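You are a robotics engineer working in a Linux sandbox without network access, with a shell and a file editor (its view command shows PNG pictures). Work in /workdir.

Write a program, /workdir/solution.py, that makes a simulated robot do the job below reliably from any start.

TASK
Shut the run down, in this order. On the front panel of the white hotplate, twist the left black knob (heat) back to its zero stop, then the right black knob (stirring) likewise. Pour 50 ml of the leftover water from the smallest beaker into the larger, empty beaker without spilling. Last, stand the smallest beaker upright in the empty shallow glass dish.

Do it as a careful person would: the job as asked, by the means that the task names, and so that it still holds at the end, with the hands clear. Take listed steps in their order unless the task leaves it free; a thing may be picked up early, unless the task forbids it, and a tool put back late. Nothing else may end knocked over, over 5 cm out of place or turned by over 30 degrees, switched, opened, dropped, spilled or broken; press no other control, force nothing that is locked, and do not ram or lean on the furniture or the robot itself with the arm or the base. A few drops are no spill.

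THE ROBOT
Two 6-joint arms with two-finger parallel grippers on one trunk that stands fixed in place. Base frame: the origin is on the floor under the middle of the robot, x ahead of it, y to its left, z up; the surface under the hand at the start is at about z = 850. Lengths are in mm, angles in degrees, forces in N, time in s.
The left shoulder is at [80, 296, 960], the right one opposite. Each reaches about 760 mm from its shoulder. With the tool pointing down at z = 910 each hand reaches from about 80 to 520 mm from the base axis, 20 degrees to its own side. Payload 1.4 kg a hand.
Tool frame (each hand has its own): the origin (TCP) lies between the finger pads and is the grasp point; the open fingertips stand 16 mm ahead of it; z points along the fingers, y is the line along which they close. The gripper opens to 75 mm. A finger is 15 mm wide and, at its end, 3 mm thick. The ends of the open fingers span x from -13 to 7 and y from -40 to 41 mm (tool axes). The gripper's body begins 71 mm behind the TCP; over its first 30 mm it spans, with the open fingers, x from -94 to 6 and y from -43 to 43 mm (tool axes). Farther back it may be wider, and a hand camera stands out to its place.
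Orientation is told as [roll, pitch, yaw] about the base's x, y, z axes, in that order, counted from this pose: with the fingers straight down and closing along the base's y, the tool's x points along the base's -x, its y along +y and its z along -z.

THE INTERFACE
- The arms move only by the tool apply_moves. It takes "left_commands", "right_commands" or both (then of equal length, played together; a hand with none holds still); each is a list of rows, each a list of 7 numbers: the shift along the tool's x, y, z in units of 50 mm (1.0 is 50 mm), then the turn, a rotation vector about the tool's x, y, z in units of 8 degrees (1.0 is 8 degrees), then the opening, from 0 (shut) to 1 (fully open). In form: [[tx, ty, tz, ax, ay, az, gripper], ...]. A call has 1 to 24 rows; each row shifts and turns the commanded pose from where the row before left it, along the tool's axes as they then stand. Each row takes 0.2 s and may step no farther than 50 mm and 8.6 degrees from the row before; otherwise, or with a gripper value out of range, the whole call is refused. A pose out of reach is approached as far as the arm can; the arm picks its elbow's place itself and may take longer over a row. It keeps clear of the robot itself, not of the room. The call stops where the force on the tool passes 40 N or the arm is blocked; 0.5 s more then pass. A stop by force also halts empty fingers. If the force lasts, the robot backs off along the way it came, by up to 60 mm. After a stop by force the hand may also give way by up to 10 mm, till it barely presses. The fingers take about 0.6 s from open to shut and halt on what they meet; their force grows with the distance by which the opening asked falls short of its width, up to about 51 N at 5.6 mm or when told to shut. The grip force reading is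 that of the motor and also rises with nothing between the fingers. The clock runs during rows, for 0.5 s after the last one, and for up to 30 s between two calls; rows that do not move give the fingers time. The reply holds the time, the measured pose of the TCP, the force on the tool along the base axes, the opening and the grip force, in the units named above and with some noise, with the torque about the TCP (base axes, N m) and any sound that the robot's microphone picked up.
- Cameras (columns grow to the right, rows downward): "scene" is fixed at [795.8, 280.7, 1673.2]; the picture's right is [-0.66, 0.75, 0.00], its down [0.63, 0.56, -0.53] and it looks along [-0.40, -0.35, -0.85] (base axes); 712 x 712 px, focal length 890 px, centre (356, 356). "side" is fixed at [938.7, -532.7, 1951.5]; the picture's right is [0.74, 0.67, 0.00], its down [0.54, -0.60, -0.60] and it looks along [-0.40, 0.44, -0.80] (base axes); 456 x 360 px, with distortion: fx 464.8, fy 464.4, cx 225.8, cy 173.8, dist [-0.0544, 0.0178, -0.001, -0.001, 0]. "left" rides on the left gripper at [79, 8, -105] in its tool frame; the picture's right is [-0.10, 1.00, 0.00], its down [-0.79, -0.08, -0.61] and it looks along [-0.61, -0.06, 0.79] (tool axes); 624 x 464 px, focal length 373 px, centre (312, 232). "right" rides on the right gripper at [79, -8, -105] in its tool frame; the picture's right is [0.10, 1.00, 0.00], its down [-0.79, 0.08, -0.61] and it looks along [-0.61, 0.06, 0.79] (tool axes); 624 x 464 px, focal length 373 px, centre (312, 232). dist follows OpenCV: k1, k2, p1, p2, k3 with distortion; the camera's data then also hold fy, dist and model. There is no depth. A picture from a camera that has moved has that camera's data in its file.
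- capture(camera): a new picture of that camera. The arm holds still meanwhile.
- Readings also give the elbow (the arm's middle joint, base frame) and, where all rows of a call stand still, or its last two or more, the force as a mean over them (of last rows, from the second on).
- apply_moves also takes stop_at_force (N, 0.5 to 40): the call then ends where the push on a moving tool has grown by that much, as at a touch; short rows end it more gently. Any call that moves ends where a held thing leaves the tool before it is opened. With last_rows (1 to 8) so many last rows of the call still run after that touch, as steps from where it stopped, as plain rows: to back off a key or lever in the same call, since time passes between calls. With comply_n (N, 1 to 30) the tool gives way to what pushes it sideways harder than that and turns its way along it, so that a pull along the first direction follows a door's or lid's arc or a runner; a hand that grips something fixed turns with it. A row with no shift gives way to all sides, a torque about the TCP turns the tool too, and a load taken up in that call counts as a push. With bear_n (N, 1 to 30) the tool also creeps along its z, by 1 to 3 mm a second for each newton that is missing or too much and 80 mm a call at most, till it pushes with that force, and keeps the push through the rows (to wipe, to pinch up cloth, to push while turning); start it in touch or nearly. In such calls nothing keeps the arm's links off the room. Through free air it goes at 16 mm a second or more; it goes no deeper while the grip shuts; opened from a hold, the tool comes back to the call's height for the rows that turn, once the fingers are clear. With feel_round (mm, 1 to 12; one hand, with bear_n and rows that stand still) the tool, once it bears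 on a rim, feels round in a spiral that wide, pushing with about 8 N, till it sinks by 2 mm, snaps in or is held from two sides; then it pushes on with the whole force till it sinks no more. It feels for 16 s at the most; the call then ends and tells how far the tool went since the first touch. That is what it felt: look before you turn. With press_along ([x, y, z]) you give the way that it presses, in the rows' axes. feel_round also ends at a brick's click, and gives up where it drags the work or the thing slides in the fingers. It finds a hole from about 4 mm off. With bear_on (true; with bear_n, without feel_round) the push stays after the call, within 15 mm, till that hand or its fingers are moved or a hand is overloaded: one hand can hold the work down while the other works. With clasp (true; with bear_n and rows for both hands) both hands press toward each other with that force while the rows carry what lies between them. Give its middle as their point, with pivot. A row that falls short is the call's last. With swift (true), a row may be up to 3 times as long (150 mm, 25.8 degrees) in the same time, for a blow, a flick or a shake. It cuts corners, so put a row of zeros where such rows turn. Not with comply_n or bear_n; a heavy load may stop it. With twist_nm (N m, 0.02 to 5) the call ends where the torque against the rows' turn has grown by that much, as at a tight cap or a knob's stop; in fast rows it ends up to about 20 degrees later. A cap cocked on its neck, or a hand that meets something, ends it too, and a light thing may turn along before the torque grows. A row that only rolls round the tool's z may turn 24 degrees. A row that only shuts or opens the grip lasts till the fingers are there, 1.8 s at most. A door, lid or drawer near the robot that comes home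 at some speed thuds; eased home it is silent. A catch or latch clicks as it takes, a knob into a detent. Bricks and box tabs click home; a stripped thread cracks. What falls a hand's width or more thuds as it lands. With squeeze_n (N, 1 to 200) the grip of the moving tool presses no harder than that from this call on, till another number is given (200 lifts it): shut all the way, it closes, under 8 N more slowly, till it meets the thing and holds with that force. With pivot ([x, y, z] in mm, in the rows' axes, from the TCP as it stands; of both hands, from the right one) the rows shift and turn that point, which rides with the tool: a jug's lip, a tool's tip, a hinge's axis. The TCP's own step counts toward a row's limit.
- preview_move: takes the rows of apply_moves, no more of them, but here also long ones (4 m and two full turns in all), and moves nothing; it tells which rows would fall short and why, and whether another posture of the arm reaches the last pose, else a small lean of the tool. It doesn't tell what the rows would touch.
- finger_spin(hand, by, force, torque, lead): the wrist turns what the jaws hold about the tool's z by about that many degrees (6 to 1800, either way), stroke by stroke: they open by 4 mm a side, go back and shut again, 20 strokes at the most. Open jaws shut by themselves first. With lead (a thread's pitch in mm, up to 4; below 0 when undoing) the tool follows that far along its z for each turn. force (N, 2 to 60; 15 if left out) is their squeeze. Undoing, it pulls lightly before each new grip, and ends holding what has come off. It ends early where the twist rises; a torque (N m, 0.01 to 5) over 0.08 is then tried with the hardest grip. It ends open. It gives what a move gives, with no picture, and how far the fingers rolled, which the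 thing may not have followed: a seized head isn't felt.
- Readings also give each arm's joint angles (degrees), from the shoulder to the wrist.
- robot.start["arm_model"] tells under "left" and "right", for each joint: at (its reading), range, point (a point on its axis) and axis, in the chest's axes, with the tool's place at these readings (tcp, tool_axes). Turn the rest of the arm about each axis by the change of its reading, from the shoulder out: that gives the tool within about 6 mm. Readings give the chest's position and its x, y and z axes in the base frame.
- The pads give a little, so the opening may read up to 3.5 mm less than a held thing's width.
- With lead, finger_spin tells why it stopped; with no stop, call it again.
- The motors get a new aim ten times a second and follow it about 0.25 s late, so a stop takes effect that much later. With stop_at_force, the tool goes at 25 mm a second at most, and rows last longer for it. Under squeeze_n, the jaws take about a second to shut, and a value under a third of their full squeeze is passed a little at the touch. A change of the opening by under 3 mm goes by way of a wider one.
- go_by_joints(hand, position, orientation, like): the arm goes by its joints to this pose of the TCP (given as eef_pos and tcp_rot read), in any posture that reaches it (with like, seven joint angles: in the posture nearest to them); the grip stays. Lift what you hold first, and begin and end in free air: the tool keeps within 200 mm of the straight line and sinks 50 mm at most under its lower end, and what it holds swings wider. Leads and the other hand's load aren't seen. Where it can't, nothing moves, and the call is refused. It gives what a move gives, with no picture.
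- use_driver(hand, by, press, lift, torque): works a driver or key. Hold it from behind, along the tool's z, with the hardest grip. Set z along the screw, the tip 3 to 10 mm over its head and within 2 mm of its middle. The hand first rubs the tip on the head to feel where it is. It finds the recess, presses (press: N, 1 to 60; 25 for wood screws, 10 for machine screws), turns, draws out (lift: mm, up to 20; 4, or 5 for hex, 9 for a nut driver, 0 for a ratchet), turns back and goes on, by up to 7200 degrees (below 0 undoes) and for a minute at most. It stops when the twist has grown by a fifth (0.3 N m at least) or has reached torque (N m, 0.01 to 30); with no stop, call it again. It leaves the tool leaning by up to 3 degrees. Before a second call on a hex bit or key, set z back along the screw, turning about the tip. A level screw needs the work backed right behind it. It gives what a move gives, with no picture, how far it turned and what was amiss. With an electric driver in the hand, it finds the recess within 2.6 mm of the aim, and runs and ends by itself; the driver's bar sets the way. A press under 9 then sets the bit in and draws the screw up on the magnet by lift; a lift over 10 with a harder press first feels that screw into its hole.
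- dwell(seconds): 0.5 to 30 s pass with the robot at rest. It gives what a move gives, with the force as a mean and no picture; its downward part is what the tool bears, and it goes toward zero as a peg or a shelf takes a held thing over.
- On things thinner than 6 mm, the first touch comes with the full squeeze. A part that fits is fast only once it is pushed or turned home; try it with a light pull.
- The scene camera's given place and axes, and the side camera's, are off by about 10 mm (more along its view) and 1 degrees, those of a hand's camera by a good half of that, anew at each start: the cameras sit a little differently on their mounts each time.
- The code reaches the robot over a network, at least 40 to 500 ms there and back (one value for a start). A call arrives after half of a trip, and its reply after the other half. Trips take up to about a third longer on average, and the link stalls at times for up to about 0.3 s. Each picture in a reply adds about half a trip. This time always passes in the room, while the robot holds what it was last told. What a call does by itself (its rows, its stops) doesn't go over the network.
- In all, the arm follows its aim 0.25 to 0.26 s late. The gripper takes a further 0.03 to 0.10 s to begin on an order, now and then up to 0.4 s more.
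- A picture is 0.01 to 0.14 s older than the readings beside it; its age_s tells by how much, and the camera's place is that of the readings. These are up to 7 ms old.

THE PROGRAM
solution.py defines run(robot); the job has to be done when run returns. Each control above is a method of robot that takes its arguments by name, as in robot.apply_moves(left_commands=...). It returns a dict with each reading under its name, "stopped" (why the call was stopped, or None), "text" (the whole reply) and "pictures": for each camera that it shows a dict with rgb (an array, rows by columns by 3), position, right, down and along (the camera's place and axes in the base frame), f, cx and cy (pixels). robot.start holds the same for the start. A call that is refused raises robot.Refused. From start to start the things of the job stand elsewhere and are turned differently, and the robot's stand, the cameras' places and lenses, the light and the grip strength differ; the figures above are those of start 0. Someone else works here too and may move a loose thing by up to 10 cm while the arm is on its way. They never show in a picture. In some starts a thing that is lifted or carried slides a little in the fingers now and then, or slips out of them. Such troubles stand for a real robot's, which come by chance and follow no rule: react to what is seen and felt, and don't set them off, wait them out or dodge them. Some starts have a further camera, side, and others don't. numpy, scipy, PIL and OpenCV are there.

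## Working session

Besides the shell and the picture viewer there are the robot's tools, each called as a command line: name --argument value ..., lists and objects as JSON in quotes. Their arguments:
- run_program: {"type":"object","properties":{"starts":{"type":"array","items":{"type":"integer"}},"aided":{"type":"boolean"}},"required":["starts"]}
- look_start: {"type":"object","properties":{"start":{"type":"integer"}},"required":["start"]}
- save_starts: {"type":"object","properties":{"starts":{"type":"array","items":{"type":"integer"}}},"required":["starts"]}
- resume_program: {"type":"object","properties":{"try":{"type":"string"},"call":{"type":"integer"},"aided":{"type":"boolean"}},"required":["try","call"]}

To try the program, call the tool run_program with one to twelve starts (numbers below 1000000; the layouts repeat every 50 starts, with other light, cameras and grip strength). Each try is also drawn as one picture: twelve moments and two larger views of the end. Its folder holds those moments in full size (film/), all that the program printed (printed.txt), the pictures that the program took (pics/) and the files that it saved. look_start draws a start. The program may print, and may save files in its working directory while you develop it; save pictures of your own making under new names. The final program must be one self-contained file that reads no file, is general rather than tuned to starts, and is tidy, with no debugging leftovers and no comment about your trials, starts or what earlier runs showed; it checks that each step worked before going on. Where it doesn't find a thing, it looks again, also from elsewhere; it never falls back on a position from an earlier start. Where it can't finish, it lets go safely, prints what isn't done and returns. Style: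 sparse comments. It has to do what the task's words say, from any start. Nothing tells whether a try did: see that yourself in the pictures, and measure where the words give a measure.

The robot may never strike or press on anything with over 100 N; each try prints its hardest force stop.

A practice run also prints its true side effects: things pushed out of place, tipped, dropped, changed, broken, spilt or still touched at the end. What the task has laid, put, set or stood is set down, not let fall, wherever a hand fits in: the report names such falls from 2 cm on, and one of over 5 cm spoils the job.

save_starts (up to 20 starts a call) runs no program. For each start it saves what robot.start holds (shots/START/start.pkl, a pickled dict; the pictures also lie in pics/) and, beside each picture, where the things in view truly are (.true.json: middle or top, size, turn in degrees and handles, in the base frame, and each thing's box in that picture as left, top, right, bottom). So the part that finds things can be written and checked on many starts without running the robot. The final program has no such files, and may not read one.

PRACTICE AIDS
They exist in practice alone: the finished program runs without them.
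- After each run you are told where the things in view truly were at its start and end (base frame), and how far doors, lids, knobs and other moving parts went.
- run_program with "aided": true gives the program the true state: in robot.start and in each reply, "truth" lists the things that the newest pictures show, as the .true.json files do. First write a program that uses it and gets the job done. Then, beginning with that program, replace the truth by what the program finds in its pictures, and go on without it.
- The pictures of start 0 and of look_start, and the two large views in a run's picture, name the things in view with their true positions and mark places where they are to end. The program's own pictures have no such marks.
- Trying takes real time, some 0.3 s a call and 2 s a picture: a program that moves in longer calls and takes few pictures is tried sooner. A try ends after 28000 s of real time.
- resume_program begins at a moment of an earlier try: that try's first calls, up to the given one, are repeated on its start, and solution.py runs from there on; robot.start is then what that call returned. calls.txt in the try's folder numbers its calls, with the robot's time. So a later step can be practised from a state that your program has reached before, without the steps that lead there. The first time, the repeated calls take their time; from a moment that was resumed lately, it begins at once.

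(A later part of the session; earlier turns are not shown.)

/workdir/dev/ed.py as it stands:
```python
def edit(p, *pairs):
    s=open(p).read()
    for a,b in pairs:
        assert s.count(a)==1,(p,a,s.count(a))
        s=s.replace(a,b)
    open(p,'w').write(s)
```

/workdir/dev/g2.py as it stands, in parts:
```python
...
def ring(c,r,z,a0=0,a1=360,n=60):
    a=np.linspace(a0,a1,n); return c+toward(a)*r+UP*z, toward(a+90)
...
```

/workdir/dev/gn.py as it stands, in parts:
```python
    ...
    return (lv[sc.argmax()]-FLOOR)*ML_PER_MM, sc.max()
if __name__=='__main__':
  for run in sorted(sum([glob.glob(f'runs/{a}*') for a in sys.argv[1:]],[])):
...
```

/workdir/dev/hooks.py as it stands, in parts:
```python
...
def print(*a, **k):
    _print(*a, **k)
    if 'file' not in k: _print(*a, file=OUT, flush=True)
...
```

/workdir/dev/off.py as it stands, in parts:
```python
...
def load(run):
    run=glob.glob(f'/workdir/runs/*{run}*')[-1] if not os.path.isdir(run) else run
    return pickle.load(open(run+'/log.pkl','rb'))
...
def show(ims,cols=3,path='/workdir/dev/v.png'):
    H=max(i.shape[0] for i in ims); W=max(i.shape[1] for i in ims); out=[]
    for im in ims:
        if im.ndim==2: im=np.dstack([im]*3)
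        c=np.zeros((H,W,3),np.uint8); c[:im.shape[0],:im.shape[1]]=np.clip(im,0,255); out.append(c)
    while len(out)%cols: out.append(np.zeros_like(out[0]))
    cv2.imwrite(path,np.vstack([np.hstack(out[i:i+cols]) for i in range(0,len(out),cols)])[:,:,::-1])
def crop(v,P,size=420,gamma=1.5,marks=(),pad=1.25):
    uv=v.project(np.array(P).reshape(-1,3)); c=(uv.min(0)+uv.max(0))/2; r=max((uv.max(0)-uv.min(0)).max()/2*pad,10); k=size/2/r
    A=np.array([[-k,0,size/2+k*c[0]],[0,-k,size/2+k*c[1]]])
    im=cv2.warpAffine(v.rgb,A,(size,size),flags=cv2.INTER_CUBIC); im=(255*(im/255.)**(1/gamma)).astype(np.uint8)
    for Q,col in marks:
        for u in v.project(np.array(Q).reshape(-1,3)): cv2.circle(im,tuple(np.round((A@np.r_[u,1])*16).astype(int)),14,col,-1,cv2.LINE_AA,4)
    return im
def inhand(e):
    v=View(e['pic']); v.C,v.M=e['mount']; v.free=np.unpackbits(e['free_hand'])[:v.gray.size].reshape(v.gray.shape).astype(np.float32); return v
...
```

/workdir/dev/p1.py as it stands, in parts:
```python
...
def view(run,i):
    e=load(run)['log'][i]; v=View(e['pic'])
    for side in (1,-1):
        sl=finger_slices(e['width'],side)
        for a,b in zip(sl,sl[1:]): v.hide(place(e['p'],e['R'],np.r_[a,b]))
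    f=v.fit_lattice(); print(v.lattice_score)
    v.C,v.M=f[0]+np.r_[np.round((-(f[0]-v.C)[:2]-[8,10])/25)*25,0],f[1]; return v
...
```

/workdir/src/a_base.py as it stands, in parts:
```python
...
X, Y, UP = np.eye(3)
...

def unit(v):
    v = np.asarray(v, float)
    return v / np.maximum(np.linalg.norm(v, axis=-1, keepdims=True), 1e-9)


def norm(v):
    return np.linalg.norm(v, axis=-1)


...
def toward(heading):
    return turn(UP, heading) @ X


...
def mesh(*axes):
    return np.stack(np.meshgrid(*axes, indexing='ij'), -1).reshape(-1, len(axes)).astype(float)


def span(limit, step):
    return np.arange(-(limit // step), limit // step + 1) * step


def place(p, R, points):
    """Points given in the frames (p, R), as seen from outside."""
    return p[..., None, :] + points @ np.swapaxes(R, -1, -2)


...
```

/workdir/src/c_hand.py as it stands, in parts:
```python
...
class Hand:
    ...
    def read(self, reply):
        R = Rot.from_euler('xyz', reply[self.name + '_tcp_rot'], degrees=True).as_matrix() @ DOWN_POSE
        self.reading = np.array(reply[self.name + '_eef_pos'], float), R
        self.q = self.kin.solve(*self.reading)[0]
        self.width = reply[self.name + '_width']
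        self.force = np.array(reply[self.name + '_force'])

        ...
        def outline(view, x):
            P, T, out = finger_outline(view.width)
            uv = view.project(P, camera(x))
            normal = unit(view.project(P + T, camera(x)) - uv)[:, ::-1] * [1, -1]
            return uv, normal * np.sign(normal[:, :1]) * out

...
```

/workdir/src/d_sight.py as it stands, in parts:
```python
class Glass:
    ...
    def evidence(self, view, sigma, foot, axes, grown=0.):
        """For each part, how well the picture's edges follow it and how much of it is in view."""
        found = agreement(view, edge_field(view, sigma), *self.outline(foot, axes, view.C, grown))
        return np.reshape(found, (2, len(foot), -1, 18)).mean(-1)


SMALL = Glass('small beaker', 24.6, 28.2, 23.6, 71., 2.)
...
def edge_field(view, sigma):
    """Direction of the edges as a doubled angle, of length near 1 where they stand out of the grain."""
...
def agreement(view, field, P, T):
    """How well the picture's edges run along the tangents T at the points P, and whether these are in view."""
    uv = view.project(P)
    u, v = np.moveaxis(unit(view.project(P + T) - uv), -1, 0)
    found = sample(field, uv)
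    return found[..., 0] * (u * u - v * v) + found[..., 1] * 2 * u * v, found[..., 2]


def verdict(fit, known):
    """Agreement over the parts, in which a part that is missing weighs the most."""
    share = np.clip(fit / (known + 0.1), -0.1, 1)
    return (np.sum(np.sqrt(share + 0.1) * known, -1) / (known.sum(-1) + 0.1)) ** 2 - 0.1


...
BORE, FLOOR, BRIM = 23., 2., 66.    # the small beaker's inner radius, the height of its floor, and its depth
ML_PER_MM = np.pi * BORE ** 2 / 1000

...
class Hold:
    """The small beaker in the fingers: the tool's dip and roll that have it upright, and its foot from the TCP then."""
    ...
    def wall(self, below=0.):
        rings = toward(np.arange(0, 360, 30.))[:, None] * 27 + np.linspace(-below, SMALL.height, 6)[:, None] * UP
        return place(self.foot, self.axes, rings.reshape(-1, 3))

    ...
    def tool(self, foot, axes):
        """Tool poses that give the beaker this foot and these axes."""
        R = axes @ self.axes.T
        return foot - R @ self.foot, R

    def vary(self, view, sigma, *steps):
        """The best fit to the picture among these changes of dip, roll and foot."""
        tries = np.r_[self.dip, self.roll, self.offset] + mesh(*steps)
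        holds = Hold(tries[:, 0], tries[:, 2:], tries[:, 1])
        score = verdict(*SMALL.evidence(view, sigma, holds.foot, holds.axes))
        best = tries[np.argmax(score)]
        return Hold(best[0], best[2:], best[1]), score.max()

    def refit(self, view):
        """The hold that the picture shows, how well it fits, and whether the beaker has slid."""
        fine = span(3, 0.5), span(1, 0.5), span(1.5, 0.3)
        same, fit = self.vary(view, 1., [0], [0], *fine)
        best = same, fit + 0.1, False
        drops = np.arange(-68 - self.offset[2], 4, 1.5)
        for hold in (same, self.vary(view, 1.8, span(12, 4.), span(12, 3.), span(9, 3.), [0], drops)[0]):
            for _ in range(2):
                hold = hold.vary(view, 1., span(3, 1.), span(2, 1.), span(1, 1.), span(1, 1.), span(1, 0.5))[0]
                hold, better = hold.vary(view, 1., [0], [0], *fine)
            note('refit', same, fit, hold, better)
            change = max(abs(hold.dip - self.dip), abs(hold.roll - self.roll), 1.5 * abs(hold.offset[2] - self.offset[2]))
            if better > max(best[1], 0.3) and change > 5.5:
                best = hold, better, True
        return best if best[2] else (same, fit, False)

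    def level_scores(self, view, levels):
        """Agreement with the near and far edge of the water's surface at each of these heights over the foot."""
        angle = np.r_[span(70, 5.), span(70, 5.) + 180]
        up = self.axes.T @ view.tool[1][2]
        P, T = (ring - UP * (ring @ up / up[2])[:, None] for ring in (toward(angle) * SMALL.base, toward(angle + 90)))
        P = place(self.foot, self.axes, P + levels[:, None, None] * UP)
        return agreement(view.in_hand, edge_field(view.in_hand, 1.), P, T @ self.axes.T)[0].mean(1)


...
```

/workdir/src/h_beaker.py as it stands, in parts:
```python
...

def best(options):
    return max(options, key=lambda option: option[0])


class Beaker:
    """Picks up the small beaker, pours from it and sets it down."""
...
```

View /workdir/dev/v.png

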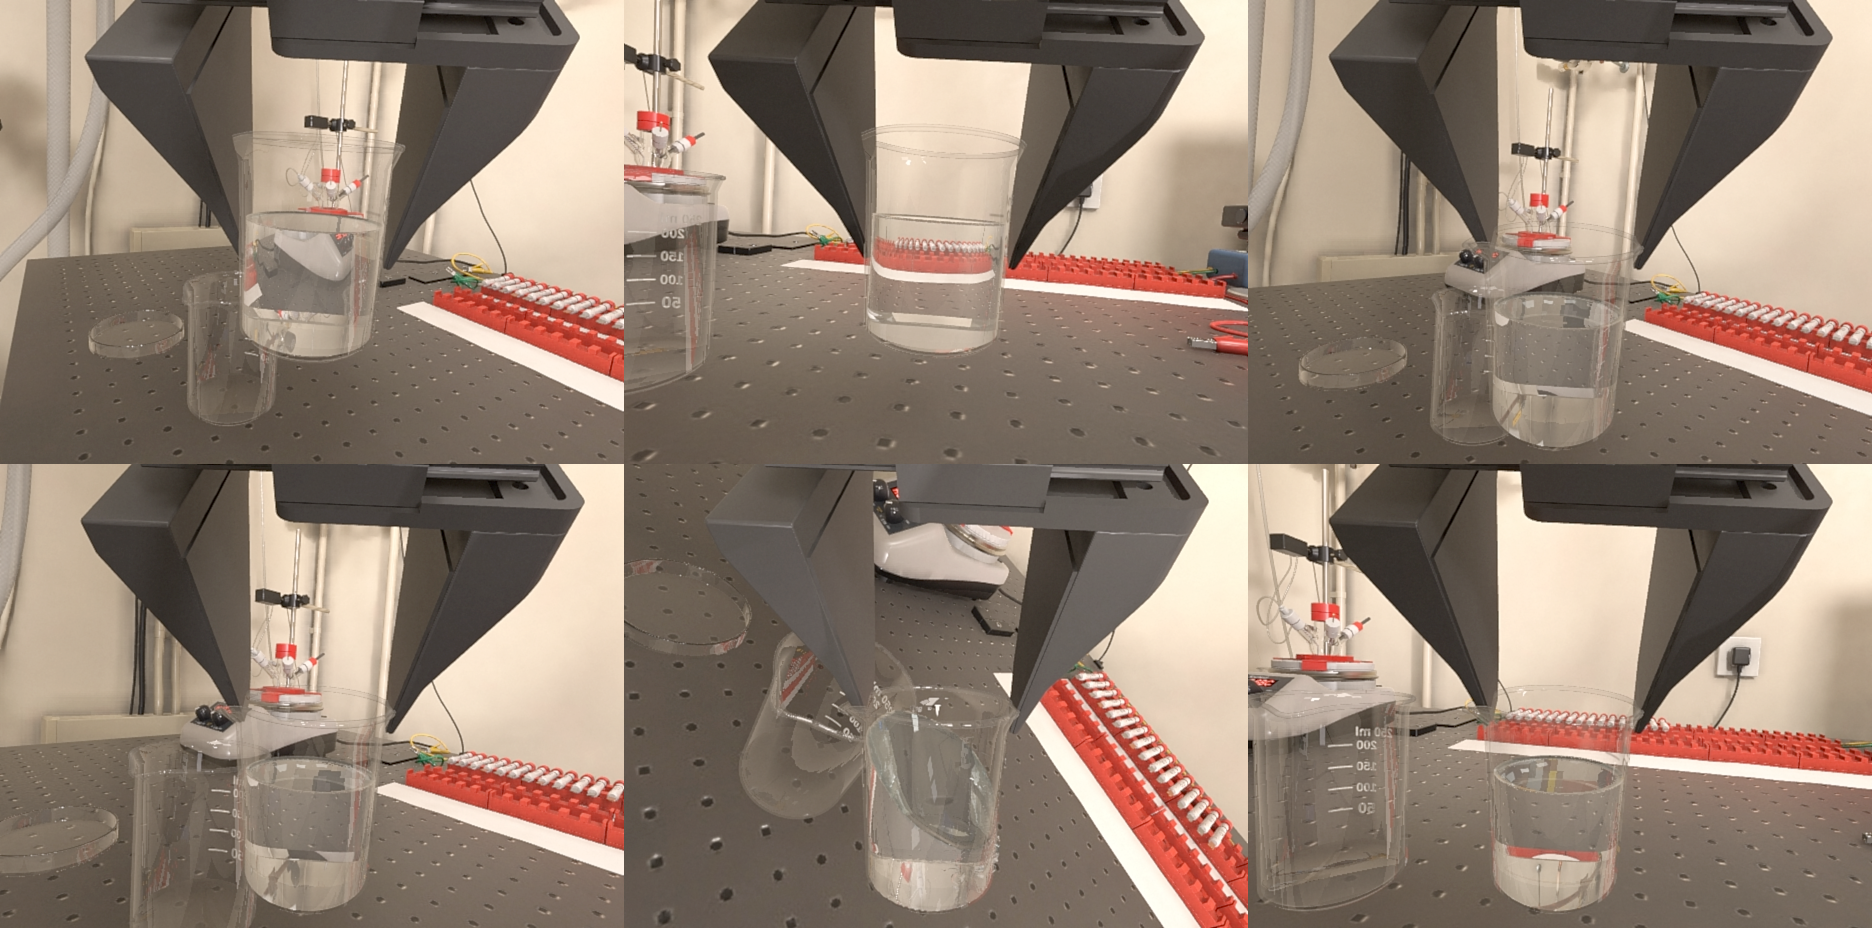

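```bash
cd /workdir && cat > dev/sl2.py <<'E'
exec(open('dev/off.py').read())
for run in sorted(glob.glob('runs/*')):
    if not os.path.exists(run+'/trace.txt') or 'has slid' not in open(run+'/trace.txt').read(): continue
    L=pickle.load(open(run+'/log.pkl','rb'))['log']; s=''
    for i,e in enumerate(L):
        if 'held' in e and e['truth'].get('small beaker'):
            t=e['truth']['small beaker']; p,R=e['tool']
            s+=f" [{i} t{e['clock']:.0f} w{e['width']:.1f} dz{t['centre'][2]-35.5-p[2]:.0f} tilt{t.get('tilt')}]"
    print(run,s[:900])
E
python dev/sl2.py; grep "^      c" runs/025_start234/trace.txt | sed -n '/c125 /,/c140 /p' | sed 's/qerr.*F/F/'
```

```text
runs/017_start70  [51 t213 w51.9 dz-40 tilt0] [53 t232 w51.9 dz-40 tilt0] [63 t273 w51.1 dz-35 tilt1] [67 t286 w52.6 dz-62 tilt10] [69 t306 w52.6 dz-62 tilt1] [78 t338 w53.0 dz-61 tilt8] [80 t357 w53.0 dz-62 tilt1] [89 t389 w51.5 dz-39 tilt0] [91 t396 w51.5 dz-39 tilt1] [93 t401 w51.5 dz-39 tilt1] [94 t405 w51.5 dz-40 tilt37] [95 t411 w51.5 dz-38 tilt62] [96 t419 w51.5 dz-40 tilt1] [97 t424 w51.5 dz-40 tilt37] [98 t430 w51.5 dz-38 tilt72] [99 t439 w51.5 dz-39 tilt0] [104 t450 w51.5 dz-39 tilt1] [106 t453 w51.5 dz-38 tilt0]
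runs/017_start9  [76 t299 w51.8 dz-40 tilt1] [79 t307 w51.8 dz-41 tilt0] [81 t312 w51.8 dz-41 tilt0] [82 t316 w51.8 dz-40 tilt37] [83 t322 w51.5 dz-38 tilt61] [84 t330 w51.5 dz-40 tilt2] [85 t334 w51.5 dz-39 tilt36] [88 t346 w51.5 dz-40 tilt4] [90 t351 w51.5 dz-40 tilt4] [91 t355 w51.5 dz-39 tilt35] [92 t361 w51.5 dz-36 tilt72] [93 t370 w51.5 dz-40 tilt5] [96 t388 w51.5 dz-40 tilt4] [105 t425 w51.5 dz-40 tilt1] [109 t432 w51.5 dz-40 tilt1] [111 t436 w51.5 dz-41 tilt0]
runs/023_start206  [43 t193 w52.4 dz-42 tilt0] [47 t206 w53.7 dz-62 tilt5] [50 t225 w53.7 dz-62 tilt0] [59 t257 w52.4 dz-40 tilt1] [62 t268 w52.4 dz-41 tilt1] [64 t273 w52.4 dz-40 tilt1] [65 t278 w52.4 dz-42 tilt39] [66 t284 w52.4 dz-40 tilt63] [67 t293 w52.4 dz-41 tilt1] [68 t298 w52.4 dz-42 tilt39] [69 t304 w52.4 dz-40 tilt73] [70 t314 w52.4 dz-41 tilt1] [74 t324 w52.4 dz-40 tilt1] [76 t328 w52.4 dz-40 tilt1]
runs/025_start205  [43 t177 w53.3 dz-61 tilt3] [45 t192 w53.2 dz-61 tilt1] [54 t227 w51.7 dz-40 tilt0] [58 t239 w51.7 dz-40 tilt1] [60 t244 w51.7 dz-40 tilt0] [61 t248 w51.7 dz-41 tilt37] [62 t254 w51.7 dz-40 tilt62] [63 t262 w51.5 dz-40 tilt0] [64 t267 w51.5 dz-41 tilt38] [65 t273 w51.5 dz-39 tilt74] [66 t282 w51.5 dz-40 tilt0] [71 t294 w51.5 dz-40 tilt1] [73 t298 w51.5 dz-40 tilt1]
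runs/025_start234  [37 t176 w52.1 dz-40 tilt1] [39 t186 w51.4 dz-40 tilt1] [42 t207 w51.4 dz-40 tilt6] [51 t243 w51.8 dz-39 tilt0] [54 t254 w53.2 dz-73 tilt8] [56 t260 w53.2 dz-73 tilt8] [57 t265 w53.2 dz-64 tilt41] [59 t286 w53.2 dz-74 tilt6] [61 t301 w53.2 dz-73 tilt7] [70 t337 w51.8 dz-40 tilt0] [72 t352 w51.8 dz-40 tilt1] [81 t387 w52.0 dz-40 tilt0] [83 t397 w52.0 dz-41 tilt0]
runs/025_start238  [37 t166 w51.5 dz-40 tilt0] [41 t177 w52.8 dz-55 tilt12] [44 t197 w52.8 dz-56 tilt3] [53 t227 w51.5 dz-39 tilt0] [56 t237 w51.5 dz-39 tilt0] [58 t242 w51.5 dz-39 tilt1] [59 t247 w51.5 dz-40 tilt36] [60 t253 w51.5 dz-40 tilt61] [61 t262 w51.5 dz-39 tilt0] [62 t266 w51.5 dz-40 tilt37] [63 t272 w51.5 dz-38 tilt75] [64 t282 w51.5 dz-40 tilt0] [69 t293 w51.5 dz-39 tilt1] [71 t297 w51.5 dz-39 tilt1]
      c125 t240.6 right rows 6 p [ 472.6 -276.8  889.7] F [-2.6 -0.7 -0.9] w 51.8
      c126 t242.9 right rows 8 p [ 473.3 -276.5  930.4] F [-0.2 -1.5 -4.1] w 51.8
      c129 t249.6 right rows 9 p [ 442.  -266.7 1000.6] F [-0.7 -0.1 -1.7] w 53.2
      c131 t251.5 right rows 3 p [ 436.  -264.7 1008.2] F [-0.3  1.2 -2.7] w 53.2
      c135 t257.4 right rows 6 p [ 488.1 -218.8  986.6] F [ 0.6 -1.   0. ] w 53.2
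      c138 t265.2 right rows 18 p [ 490.3 -175.8  996.8] F [-7.2 -5.4 -4.3] w 53.2
      c140 t269.8 right rows 14 p [ 487.8 -222.7  985.2] F [4.5 0.4 0.5] w 53.2
```

```bash
cd /workdir && cat > dev/st.py <<'E'
import re,glob,sys,numpy as np
fits=[];lv=[];rise=[];gain=[]
for f in sorted(sum([glob.glob(f'runs/{a}*/trace.txt') for a in sys.argv[1:]],[])):
    T=open(f).read().split('\n'); low=None; r=0
    for l in T:
        m=re.match(r'  hold Hold\(.*?\) (\S+) centre.* err \[(.*)\] true tilt (\S+)',l)
        if m: fits.append((float(m[1]),round(float(m[2].split()[2])),f[5:-10]))
        m=re.match(r'  level \[\((\S+), (\S+)\)(?:, \((\S+), (\S+)\))?',l)
        if m: lv.append((float(m[2]),float(m[1]),f[5:-10]))
        m=re.match(r'  closed (\S+)',l)
        if m: low=float(m[1]); r=0
        m=re.match(r'      c\d+ .* w (\S+)$',l)
        if m and low:
            w=float(m[1])
            if w>60: rise.append((round(r,1),f[5:-10])); low=None
            elif w>45: r=max(r,w-low); low=min(low,w)
        m=re.match(r'  refit (Hold.*?\)) (\S+) (Hold.*?\)) (\S+)',l)
        if m: gain.append((round(float(m[4])-float(m[2]),2),m[2],m[1],m[3],f[5:-10]))
print('fits',len(fits),sorted(fits)[:14]); print('levels',len(lv),sorted(lv)[:8]); print('rise',len(rise),sorted(rise)[::-1][:12])
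for g in sorted(gain)[::-1][:24]: print(*g)
E
python dev/st.py 017 018 019 02
```

```text
fits 635 [(0.06, 35, '025_start234'), (0.09, 35, '025_start234'), (0.23, 1, '025_start230'), (0.25, -1, '020_start9'), (0.25, 0, '025_start230'), (0.26, 0, '021_start9'), (0.26, 1, '021_start9'), (0.27, 0, '022_start64'), (0.28, -1, '021_start9'), (0.28, -1, '023_start202'), (0.28, 0, '021_start9'), (0.29, 0, '023_start213'), (0.3, -1, '023_start213'), (0.3, 0, '017_start30')]
levels 159 [(0.35, 50.5, '025_start234'), (0.4, 67.2, '022_start120'), (0.45, 69.0, '020_start77'), (0.46, 68.2, '022_start55'), (0.46, 68.8, '024_start227'), (0.48, 67.5, '025_start205'), (0.53, 16.0, '020_start9'), (0.56, 17.1, '023_start211')]
rise 72 [(1.9, '017_start70'), (1.4, '025_start234'), (1.3, '025_start238'), (1.3, '023_start206'), (1.1, '017_start70'), (0.9, '025_start205'), (0.3, '022_start64'), (0, '025_start239'), (0, '025_start238'), (0, '025_start237'), (0, '025_start236'), (0, '025_start234')]
0.38 0.14 Hold(36.2,0,[  1.9   0.5 -38.8]) Hold(44.2,-5,[  5.4   0.  -62.4]) 017_start70
0.38 0.03 Hold(40.8,0,[  7.4   2.  -40.2]) Hold(39.8,-6,[  3.9   1.  -63. ]) 023_start206
0.3 0.09 Hold(41.3,0,[  3.5  -1.  -39.8]) Hold(55.3,-4,[  3.5  -1.  -56.5]) 025_start238
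0.29 0.17 Hold(36.0,0,[  1.9  -1.  -38.8]) Hold(38.0,3,[  5.4   1.  -61.5]) 025_start205
0.22 0.12 Hold(36.3,0,[ -0.7  -1.5 -34.1]) Hold(44.3,5,[  1.3   0.5 -63.5]) 017_start70
0.15 0.38 Hold(35.7,0,[  1.9  -2.  -40. ]) Hold(31.7,2,[  2.4  -0.5 -40.8]) 017_start9
0.15 0.38 Hold(35.7,0,[  1.9  -2.  -40. ]) Hold(31.7,2,[  2.4  -0.5 -40.8]) 017_start9
0.14 0.06 Hold(41.3,0,[  5.5   1.  -37.9]) Hold(28.3,-4,[  0.5  -0.5 -49.8]) 025_start234
0.13 0.34 Hold(41.1,0,[ -3.4   0.5 -39.3]) Hold(42.1,-3,[ -0.9   0.5 -39.3]) 024_start225
0.13 0.34 Hold(41.1,0,[ -3.4   0.5 -39.3]) Hold(42.1,-3,[ -0.9   0.5 -39.3]) 024_start225
0.13 0.23 Hold(41.3,0,[  4.    1.  -40.9]) Hold(55.3,-1,[  9.5   1.5 -64.8]) 025_start234
0.13 0.09 Hold(41.3,0,[  7.5   1.5 -38.2]) Hold(47.3,0,[ -4.    0.5 -66. ]) 025_start234
0.12 0.27 Hold(41.1,0,[  3.9   0.5 -39.5]) Hold(41.1,3,[  5.4  -0.5 -39.8]) 022_start64
0.12 0.27 Hold(41.1,0,[  3.9   0.5 -39.5]) Hold(39.1,2,[  3.4   0.  -38.5]) 022_start64
0.12 0.23 Hold(40.9,0,[ -3.   -1.  -38.2]) Hold(39.9,3,[ -1.    0.  -38.5]) 025_start230
0.11 0.50 Hold(31.7,0,[  3.5   0.  -47.3]) Hold(31.7,1,[  5.    0.  -47.5]) 023_start210
0.11 0.50 Hold(31.7,0,[  3.5   0.  -47.3]) Hold(31.7,1,[  5.    0.  -47.5]) 023_start210
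0.11 0.46 Hold(47.0,0,[  3.3   1.  -40. ]) Hold(49.0,-2,[  2.8   0.5 -39.8]) 025_start234
0.11 0.39 Hold(55.3,-1,[  6.5   2.  -64.5]) Hold(42.3,1,[  2.    1.  -67.6]) 025_start234
0.11 0.32 Hold(41.0,0,[  1.7  -0.5 -39.9]) Hold(41.0,2,[  2.7  -0.5 -40.5]) 023_start202
0.11 0.32 Hold(41.0,0,[  1.7  -0.5 -39.9]) Hold(40.0,2,[  3.2  -0.5 -40.4]) 023_start202
0.11 0.31 Hold(41.1,0,[  1.1   0.5 -39.4]) Hold(41.1,-2,[  3.6   1.  -39.9]) 023_start201
0.11 0.31 Hold(41.1,0,[  1.1   0.5 -39.4]) Hold(41.1,-2,[  3.6   1.  -39.7]) 023_start201
0.11 0.28 Hold(40.8,0,[  6.1  -2.  -42. ]) Hold(38.8,3,[  4.6  -0.5 -42. ]) 021_start9
```

```bash
cd /workdir && python - <<'E'
import sys; sys.path.insert(0,'dev')
from ed import edit
s=open('src/d_sight.py').read()
a=s.index("    def refit(self, view):"); b=s.index("    def level_scores")
s=s[:a]+'''    def refit(self, view, felt):
        """The hold that the picture shows, and whether the beaker has slid. The fingers may have felt that it has."""
        fine = span(3, 0.5), span(1, 0.5), span(1.5, 0.3)
        same, fit = self.vary(view, 1., [0], [0], *fine)
        note('same', same, fit)
        if fit > 0.4 and not felt:
            return same, False
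        options = []
        for depths in np.array_split(np.arange(34, HANG + 4, 1.5), 4):
            hold = self.vary(view, 1.8, span(16, 4.), span(9, 3.), span(9, 3.), [0], -depths - self.offset[2])[0]
            for _ in range(2):
                hold = hold.vary(view, 1., span(3, 1.), span(2, 1.), span(1, 1.), span(1, 1.), span(1, 0.5))[0]
                hold, better = hold.vary(view, 1., [0], [0], *fine)
            options.append((better, hold))
        better, hold = best(options)
        note('refit', same, fit, hold, better)
        if felt or better > fit + 0.18 or better > 0.25 > fit + 0.08:
            return hold, True
        return (same if fit > 0.2 else self), False

'''+s[b:]
s=s.replace('''ML_PER_MM = np.pi''','''HANG = 75.    # how far its foot is under the TCP when it has slid to the fingertips
ML_PER_MM = np.pi''')
open('src/d_sight.py','w').write(s)
edit('src/h_beaker.py',('''def best(options):
    return max(options, key=lambda option: option[0])


''',''))
edit('src/a_base.py',('''def unit(v):''','''def best(options):
    return max(options, key=lambda option: option[0])


def unit(v):'''))
edit('src/g_knob.py',('max(options, key=lambda option: option[0])','best(options)'))
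E
grep -n "best\b" src/*.py | grep -v "best(" | head -20
cat > dev/sl3.py <<'E'
exec(open('dev/off.py').read())
LAST={}
def note(k,*a): LAST[k]=a
def fm(h): return f'({h.dip:.0f},{h.roll:.0f},{h.offset})'
for run,idx in [('017_start70',[67,69,78,80]),('023_start206',[47,50]),('025_start205',[43,45]),('025_start234',[54,56,57,59,61]),('025_start238',[41,44])]:
    L=load(run)['log']
    H0=None
    for i,e in enumerate(L):
        if i in idx:
            v=inhand(e); t0=time.time(); h,slid=H0.refit(v,True); p,R=e['tool']; t=e['truth']['small beaker']
            c=p+R@(h.foot+h.axes[:,2]*35.5)
            print(run,i,fm(H0),'->',fm(h),'fit %.2f %.2f'%(LAST['refit'][1],LAST['refit'][3]),'err',c-t['centre'],'tilt %.0f'%np.degrees(np.arccos((R@h.axes)[2,2])),t['tilt'],'%.1fs'%(time.time()-t0))
        elif 'held' in e and e['held'][1][2]>-50: H0=Hold(*e['held'])
        if i+1 in idx or i+2 in idx or True:
            nx=L[min(i+1,len(L)-1)]
            if 'held' in nx and nx['held'][1][2]>-50: H0=Hold(*nx['held'])
E
python dev/sl3.py
```

```text
src/b_view.py:75:        best_score, best = 9, None
src/b_view.py:98:                best_score, best = score, to_table(x)[:2] + (cov,)
src/b_view.py:100:        return best
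src/d_sight.py:77:    """The best place for the glass near these spots, how far it stands out of its surroundings, and how much is seen."""
src/d_sight.py:89:    best = np.argmax(score)
src/d_sight.py:90:    return spots[best], fit[best], seen[best]
src/d_sight.py:133:        """The best fit to the picture among these changes of dip, roll and foot."""
src/d_sight.py:137:        best = tries[np.argmax(score)]
src/d_sight.py:138:        return Hold(best[0], best[2:], best[1]), score.max()
src/d_sight.py:207:        best = np.r_[self.origin, self.heading]
src/d_sight.py:209:            tries = best + mesh(*changes)
src/d_sight.py:211:            best = tries[np.argmax(score - doubt * norm(tries[:, :3] - self.origin) ** 2)]
src/d_sight.py:213:        return Panel(best[:3], best[3]) if score.max() > 0.25 else None
src/h_beaker.py:27:        """Merit and heading of the best way to take or leave the beaker at this spot."""
src/h_beaker.py:52:        """Merit, heading and way of the best pour."""
017_start70 67 (36,0,[  1.8  -0.5 -35.6]) -> (39,3,[  2.8  -0.5 -62.5]) fit 0.12 0.37 err [-0.4  2.8 -0.2] tilt 5 10 0.8s
017_start70 69 (36,0,[  1.8  -0.5 -35.6]) -> (44,4,[  0.3  -0.5 -63. ]) fit 0.18 0.55 err [ 0.2  1.4 -0.8] tilt 1 1 0.6s
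017_start70 78 (36,0,[  2.4   0.  -40.3]) -> (44,-5,[  5.9   0.  -62.5]) fit 0.14 0.52 err [ 0.6 -0.3 -0.3] tilt 9 8 0.7s
017_start70 80 (36,0,[  2.4   0.  -40.3]) -> (44,-4,[  5.9   0.5 -62.8]) fit 0.13 0.51 err [ 0.5  0.1 -0.6] tilt 1 1 0.7s
023_start206 47 (41,0,[  4.4   1.  -41.7]) -> (40,-6,[  3.9   1.  -63. ]) fit 0.03 0.41 err [-5.1  1.7 -0.9] tilt 6 5 0.7s
023_start206 50 (41,0,[  4.4   1.  -41.7]) -> (41,-5,[  1.9   1.5 -62.2]) fit 0.08 0.50 err [-4.  -1.2 -0. ] tilt 2 0 0.7s
025_start205 43 (36,0,[  3.4   0.  -39.4]) -> (53,-3,[ 14.4   1.  -79.7]) fit 0.17 0.48 err [ 17.8  16.1 -12.9] tilt 17 3 0.6s
025_start205 45 (36,0,[  3.4   0.  -39.4]) -> (53,-3,[  4.4  -1.  -70. ]) fit 0.16 0.38 err [ 8.1  8.1 -7.1] tilt 16 1 0.6s
025_start234 54 (41,0,[  7.    0.5 -39.4]) -> (46,2,[  9.    2.5 -77.2]) fit 0.06 0.41 err [12.8  6.2 -3.6] tilt 6 8 0.5s
025_start234 56 (41,0,[  7.    0.5 -39.4]) -> (47,-1,[  4.5  -1.  -74.5]) fit 0.09 0.48 err [10.   3.1 -1. ] tilt 6 8 0.5s
025_start234 57 (41,0,[  7.    0.5 -39.4]) -> (48,0,[  3.5   0.  -73.7]) fit 0.23 0.53 err [ 9.7  4.2 -1.3] tilt 42 41 0.5s
025_start234 59 (41,0,[  7.    0.5 -39.4]) -> (52,1,[ -2.5   2.  -71.7]) fit 0.22 0.58 err [6.8 4.  2.2] tilt 4 6 0.5s
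025_start234 61 (41,0,[  7.    0.5 -39.4]) -> (57,1,[ -2.5   0.5 -75.8]) fit 0.12 0.47 err [10.9  1.6 -2.4] tilt 15 7 0.6s
025_start238 41 (41,0,[  0.5  -1.  -40.7]) -> (53,-3,[  5.5  -0.5 -56.5]) fit 0.09 0.41 err [-5.5  0.5  0.3] tilt 13 12 0.6s
025_start238 44 (41,0,[  0.5  -1.  -40.7]) -> (62,-4,[ -0.5  -1.  -57.1]) fit 0.17 0.56 err [-6.8 -1.6 -0.9] tilt 7 3 0.6s
```

```bash
cd /workdir && cat > dev/sl4.py <<'E'
exec(open('dev/off.py').read())
ims=[]
for run,i,Hs in [('025_start205',43,[Hold(53,(14.4,1,-79.7),-3),Hold(38,(5.4,1,-61.5),3)]),('025_start205',45,[Hold(53,(4.4,-1,-70),-3)]),('017_start70',67,[Hold(39,(2.8,-.5,-62.5),3)]),('025_start234',61,[Hold(57,(-2.5,.5,-75.8),1)]),('025_start238',44,[Hold(62,(-.5,-1,-57.1),-4)])]:
    e=load(run)['log'][i]; v=inhand(e)
    for H in Hs:
        P,T=SMALL.outline(H.foot,H.axes,v.C)
        ims.append(crop(v,Hold(41,(6,0,-62)).wall(),size=560,gamma=1.3,marks=[(P,(0,255,0))],pad=1.5))
        print(run,i,np.round(SMALL.evidence(v,1.,H.foot[None],H.axes[None])[:,0]*100))
show(ims,3)
E
python dev/sl4.py
```

```text
025_start205 43 [[ 39.  49.  77.  55.  62.]
 [100. 100. 100. 100. 100.]]
025_start205 43 [[ 16.  42.  88.  62.  74.]
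 [100. 100. 100. 100. 100.]]
025_start205 45 [[ 28.   4.  85.  58.  63.]
 [100. 100. 100. 100. 100.]]
017_start70 67 [[  9.   4.  74.  87.  67.]
 [100. 100. 100. 100. 100.]]
025_start234 61 [[ 28.  37.  85.  71.  58.]
 [100. 100. 100. 100. 100.]]
025_start238 44 [[ 37.  45.  88.  86.  74.]
 [100. 100. 100. 100. 100.]]
```

View /workdir/dev/v.png

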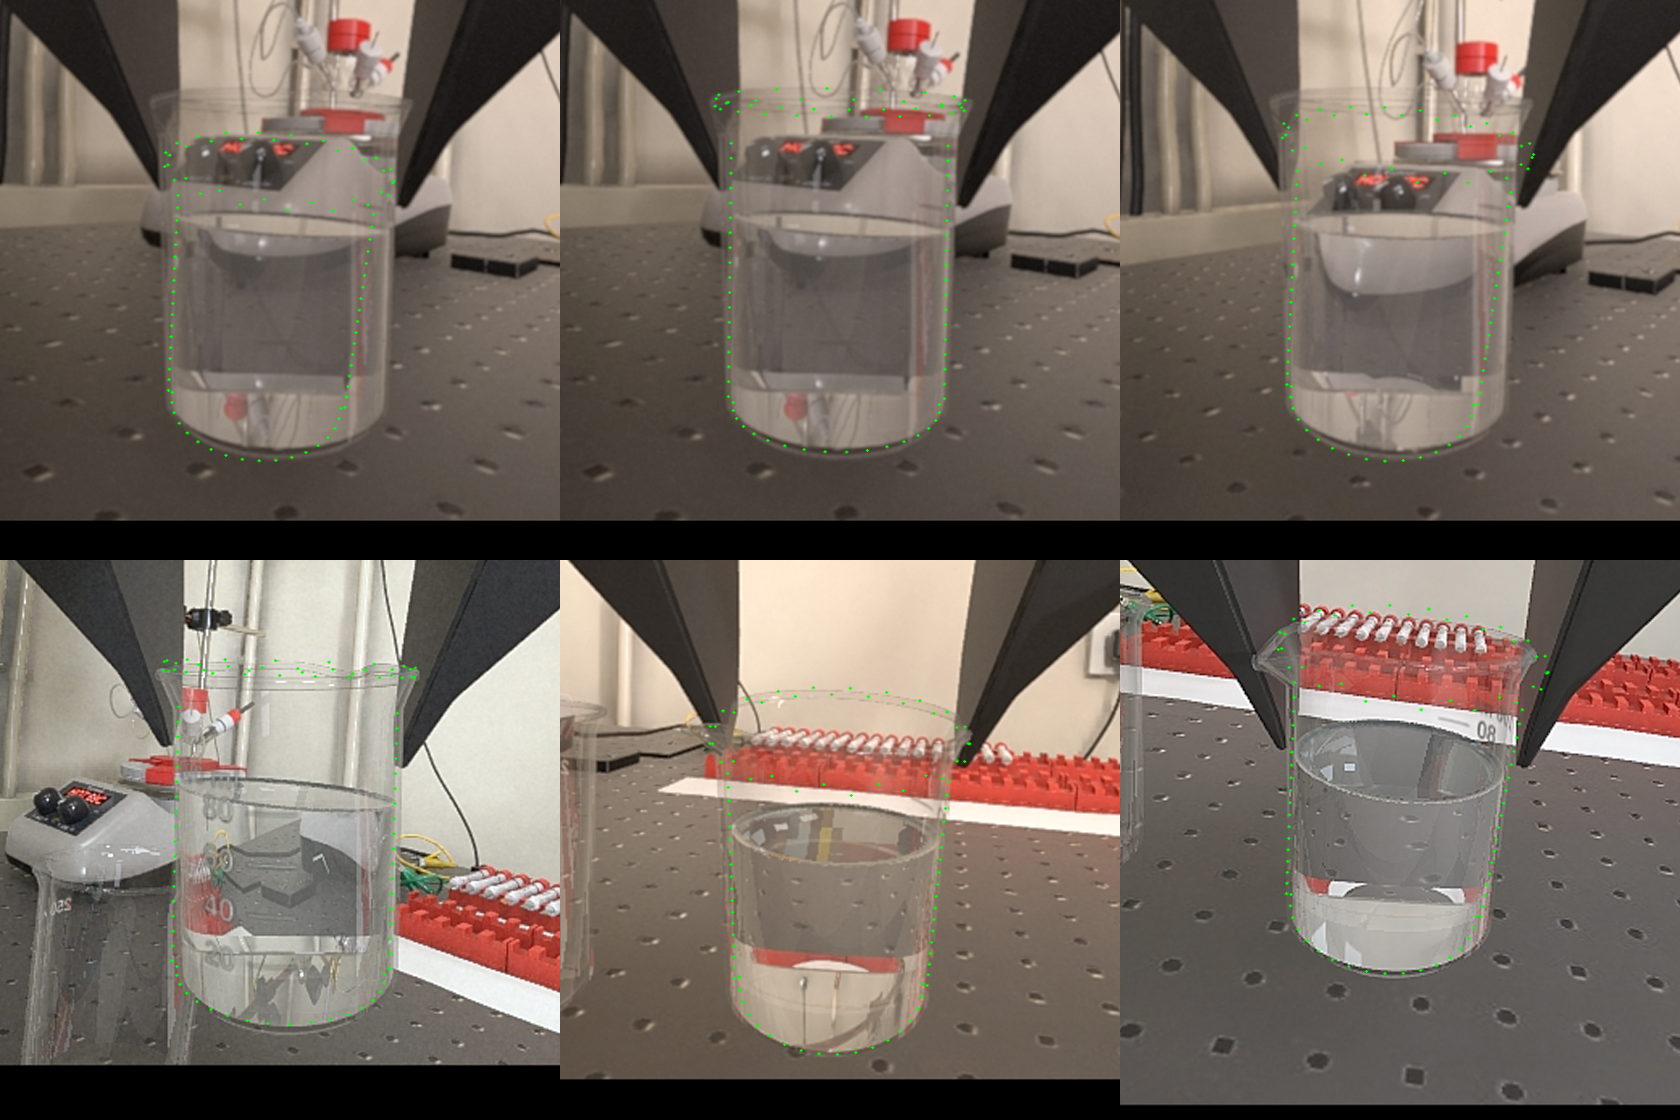

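```bash
cd /workdir && cat > dev/sl5.py <<'E'
exec(open('dev/off.py').read())
def fm(h): return f'({h.dip:.0f},{h.roll:.0f},{h.offset})'
def ringscore(holds,view,sigma,levels,step=10.):
    angle=np.r_[span(80,step),span(80,step)+180]
    up=view.tool[1][2]@holds.axes
    P,T=(ring-UP*((up@ring.T)/up[:,2:])[...,None] for ring in (toward(angle)*SMALL.base,toward(angle+90)))
    P=place(holds.foot,holds.axes,P); T=T@np.swapaxes(holds.axes,-1,-2)
    P=P[:,None]+(holds.axes[:,None,:,2]*levels[:,None])[:,:,None]
    return agreement(view,edge_field(view,sigma),P,T[:,None])[0].mean(-1).max(-1)
def search(H,view,W=0.6,PR=0.03,K=150):
    now=np.r_[H.dip,H.roll,H.offset]; tries=now+mesh(span(18,3.),span(6,2.),span(8,2.),[0],-np.arange(34,HANG+4,1.5)-now[4])
    for sigma,steps,K in ((1.8,mesh(span(2,2.),span(1,1.),span(1,1.),span(1,1.),span(.7,.7)),20),(1.,mesh(span(1,1.),span(1,1.),span(1,1.),span(.5,.5),span(.4,.4)),6),(1.,np.zeros((1,5)),1)):
        holds=Hold(tries[:,0],tries[:,2:],tries[:,1])
        fit=verdict(*SMALL.evidence(view,sigma,holds.foot,holds.axes))
        score=fit-PR*norm((tries-now)/[10,5,4,3,99])**2
        top=np.argsort(-score)[:600]; tries=tries[top]; fit=fit[top]
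        holds=Hold(tries[:,0],tries[:,2:],tries[:,1])
        score=score[top]+W*ringscore(holds,view,sigma,np.arange(8,60,0.6*sigma))
        top=np.argsort(-score)[:K]
        tries=np.unique((tries[top][:,None]+steps).reshape(-1,5).round(2),axis=0)
    t=tries[0]
    return Hold(t[0],t[2:],t[1]),fit[top[0]],score[top[0]]
def test(run,idx,verbose=True,**kw):
    L=load(run)['log']; H0=None; out=[]
    for i,e in enumerate(L):
        if 'held' not in e: continue
        if e['held'][1][2]>-50: H0=Hold(*e['held'])
        if idx is None or i in idx:
            v=inhand(e); v.tool=e['tool']; t0=time.time(); h,fit,sc=search(H0,v,**kw); p,R=e['tool']; t=e['truth']['small beaker']
            c=p+R@(h.foot+h.axes[:,2]*35.5); tilt=np.degrees(np.arccos((R@h.axes)[2,2]))
            out.append((c[2]-t['centre'][2],tilt-t['tilt'],t['tilt'],fit))
            if verbose: print(run,i,fm(H0),'->',fm(h),'fit %.2f %.2f'%(fit,sc),'err',c-t['centre'],'tilt %.0f'%tilt,t['tilt'],'%.1fs'%(time.time()-t0))
    return out
CASES=[('017_start70',[67,69,78,80]),('023_start206',[47,50]),('025_start205',[43,45]),('025_start234',[54,56,57,59,61]),('025_start238',[41,44])]
if __name__=='__main__':
    for run,idx in CASES: test(run,idx)
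    for kw in (dict(W=0),dict(PR=0),dict(W=1.2),dict(PR=0.015)):
        o=np.array(sum([test(r,i,False,**kw) for r,i in CASES],[])); print(kw,'z',o[:,0],'tilt',o[:,1].round())
E
python dev/sl5.py
```

```text
017_start70 67 (36,0,[  1.8  -0.5 -35.6]) -> (39,3,[  2.8  -1.  -62.5]) fit 0.35 0.77 err [-0.1  2.4 -0.2] tilt 5 10 1.6s
017_start70 69 (36,0,[  1.8  -0.5 -35.6]) -> (42,4,[  2.8  -0.5 -63.7]) fit 0.54 0.86 err [ 1.7  1.6 -1.6] tilt 2 1 2.0s
017_start70 78 (36,0,[  2.4   0.  -40.3]) -> (44,-5,[  5.4   0.  -62.5]) fit 0.51 0.86 err [ 0.1 -0.4 -0.4] tilt 9 8 1.6s
017_start70 80 (36,0,[  2.4   0.  -40.3]) -> (44,-4,[  5.4   0.5 -62.9]) fit 0.50 0.77 err [ 0.   0.  -0.8] tilt 1 1 1.2s
023_start206 47 (41,0,[  4.4   1.  -41.7]) -> (40,-6,[  3.4   1.  -62.8]) fit 0.41 0.76 err [-5.3  1.3 -0.7] tilt 6 5 1.3s
023_start206 50 (41,0,[  4.4   1.  -41.7]) -> (40,-5,[  2.4   1.5 -62.5]) fit 0.50 0.87 err [-4.  -1.2 -0.4] tilt 1 0 1.3s
025_start205 43 (36,0,[  3.4   0.  -39.4]) -> (38,2,[  5.4   1.  -61.4]) fit 0.46 0.94 err [ 2.3  2.7 -0.5] tilt 2 3 1.4s
025_start205 45 (36,0,[  3.4   0.  -39.4]) -> (41,2,[  3.4  -0.5 -60.6]) fit 0.36 0.77 err [2.3 1.4 0.2] tilt 3 1 1.3s
025_start234 54 (41,0,[  7.    0.5 -39.4]) -> (46,2,[  9.    2.  -77.2]) fit 0.41 0.79 err [13.1  5.8 -3.6] tilt 6 8 1.8s
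025_start234 56 (41,0,[  7.    0.5 -39.4]) -> (47,-1,[  5.   -1.  -74.9]) fit 0.48 0.88 err [10.4  3.5 -1.3] tilt 6 8 1.6s
025_start234 57 (41,0,[  7.    0.5 -39.4]) -> (51,0,[  4.   -0.5 -76. ]) fit 0.51 0.80 err [12.   3.9 -3.6] tilt 40 41 1.6s
025_start234 59 (41,0,[  7.    0.5 -39.4]) -> (46,0,[  5.    0.  -73.8]) fit 0.54 0.99 err [10.3  3.  -0.3] tilt 9 6 1.8s
025_start234 61 (41,0,[  7.    0.5 -39.4]) -> (48,2,[  6.    2.  -75.6]) fit 0.43 0.88 err [12.9  2.7 -2.1] tilt 6 7 1.5s
025_start238 41 (41,0,[  0.5  -1.  -40.7]) -> (53,-3,[  5.5  -0.5 -56.5]) fit 0.41 0.72 err [-5.5  0.5  0.3] tilt 13 12 1.7s
025_start238 44 (41,0,[  0.5  -1.  -40.7]) -> (52,-2,[  3.5   0.  -56.1]) fit 0.49 0.93 err [-6.5 -1.4 -0.2] tilt 3 3 1.3s
{'W': 0} z [ 0.1 -1.4 -0.4 -0.4 -0.9 -0.4 -0.5  0.1 -3.5 -0.9 -1.5 -3.9 -0.1  0.1  0.4] tilt [-4.  0.  1.  0. -0.  1. -2.  2. -2. -2.  1.  3. -3.  1. -2.]
{'PR': 0} z [ -0.2  -1.   -0.4  -1.3  -0.7  -0.3 -12.2  -6.7  -5.2  -1.3  -3.   -0.   -1.4   0.2  -0.8] tilt [-5. -0.  1.  1.  1.  2. 17. 15. -6. -2. -2. -1.  3.  1.  5.]
{'W': 1.2} z [-0.2 -1.6 -0.4 -0.7 -0.7  0.3 -0.5 -6.9 -3.6 -1.2 -3.4 -0.5 -1.8 -0.  -0.2] tilt [-5.  1.  1.  0.  1.  3. -1. 14. -2. -2. -1.  3. -1.  1.  0.]
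{'PR': 0.015} z [-0.2 -1.  -0.4 -0.7 -0.7 -0.4 -0.5 -6.9 -3.5 -1.2 -3.6 -0.3 -2.1  0.3 -1.1] tilt [-5. -0.  1.  0.  1.  1. -1. 14. -2. -2. -1.  3.  2.  1.  4.]
```

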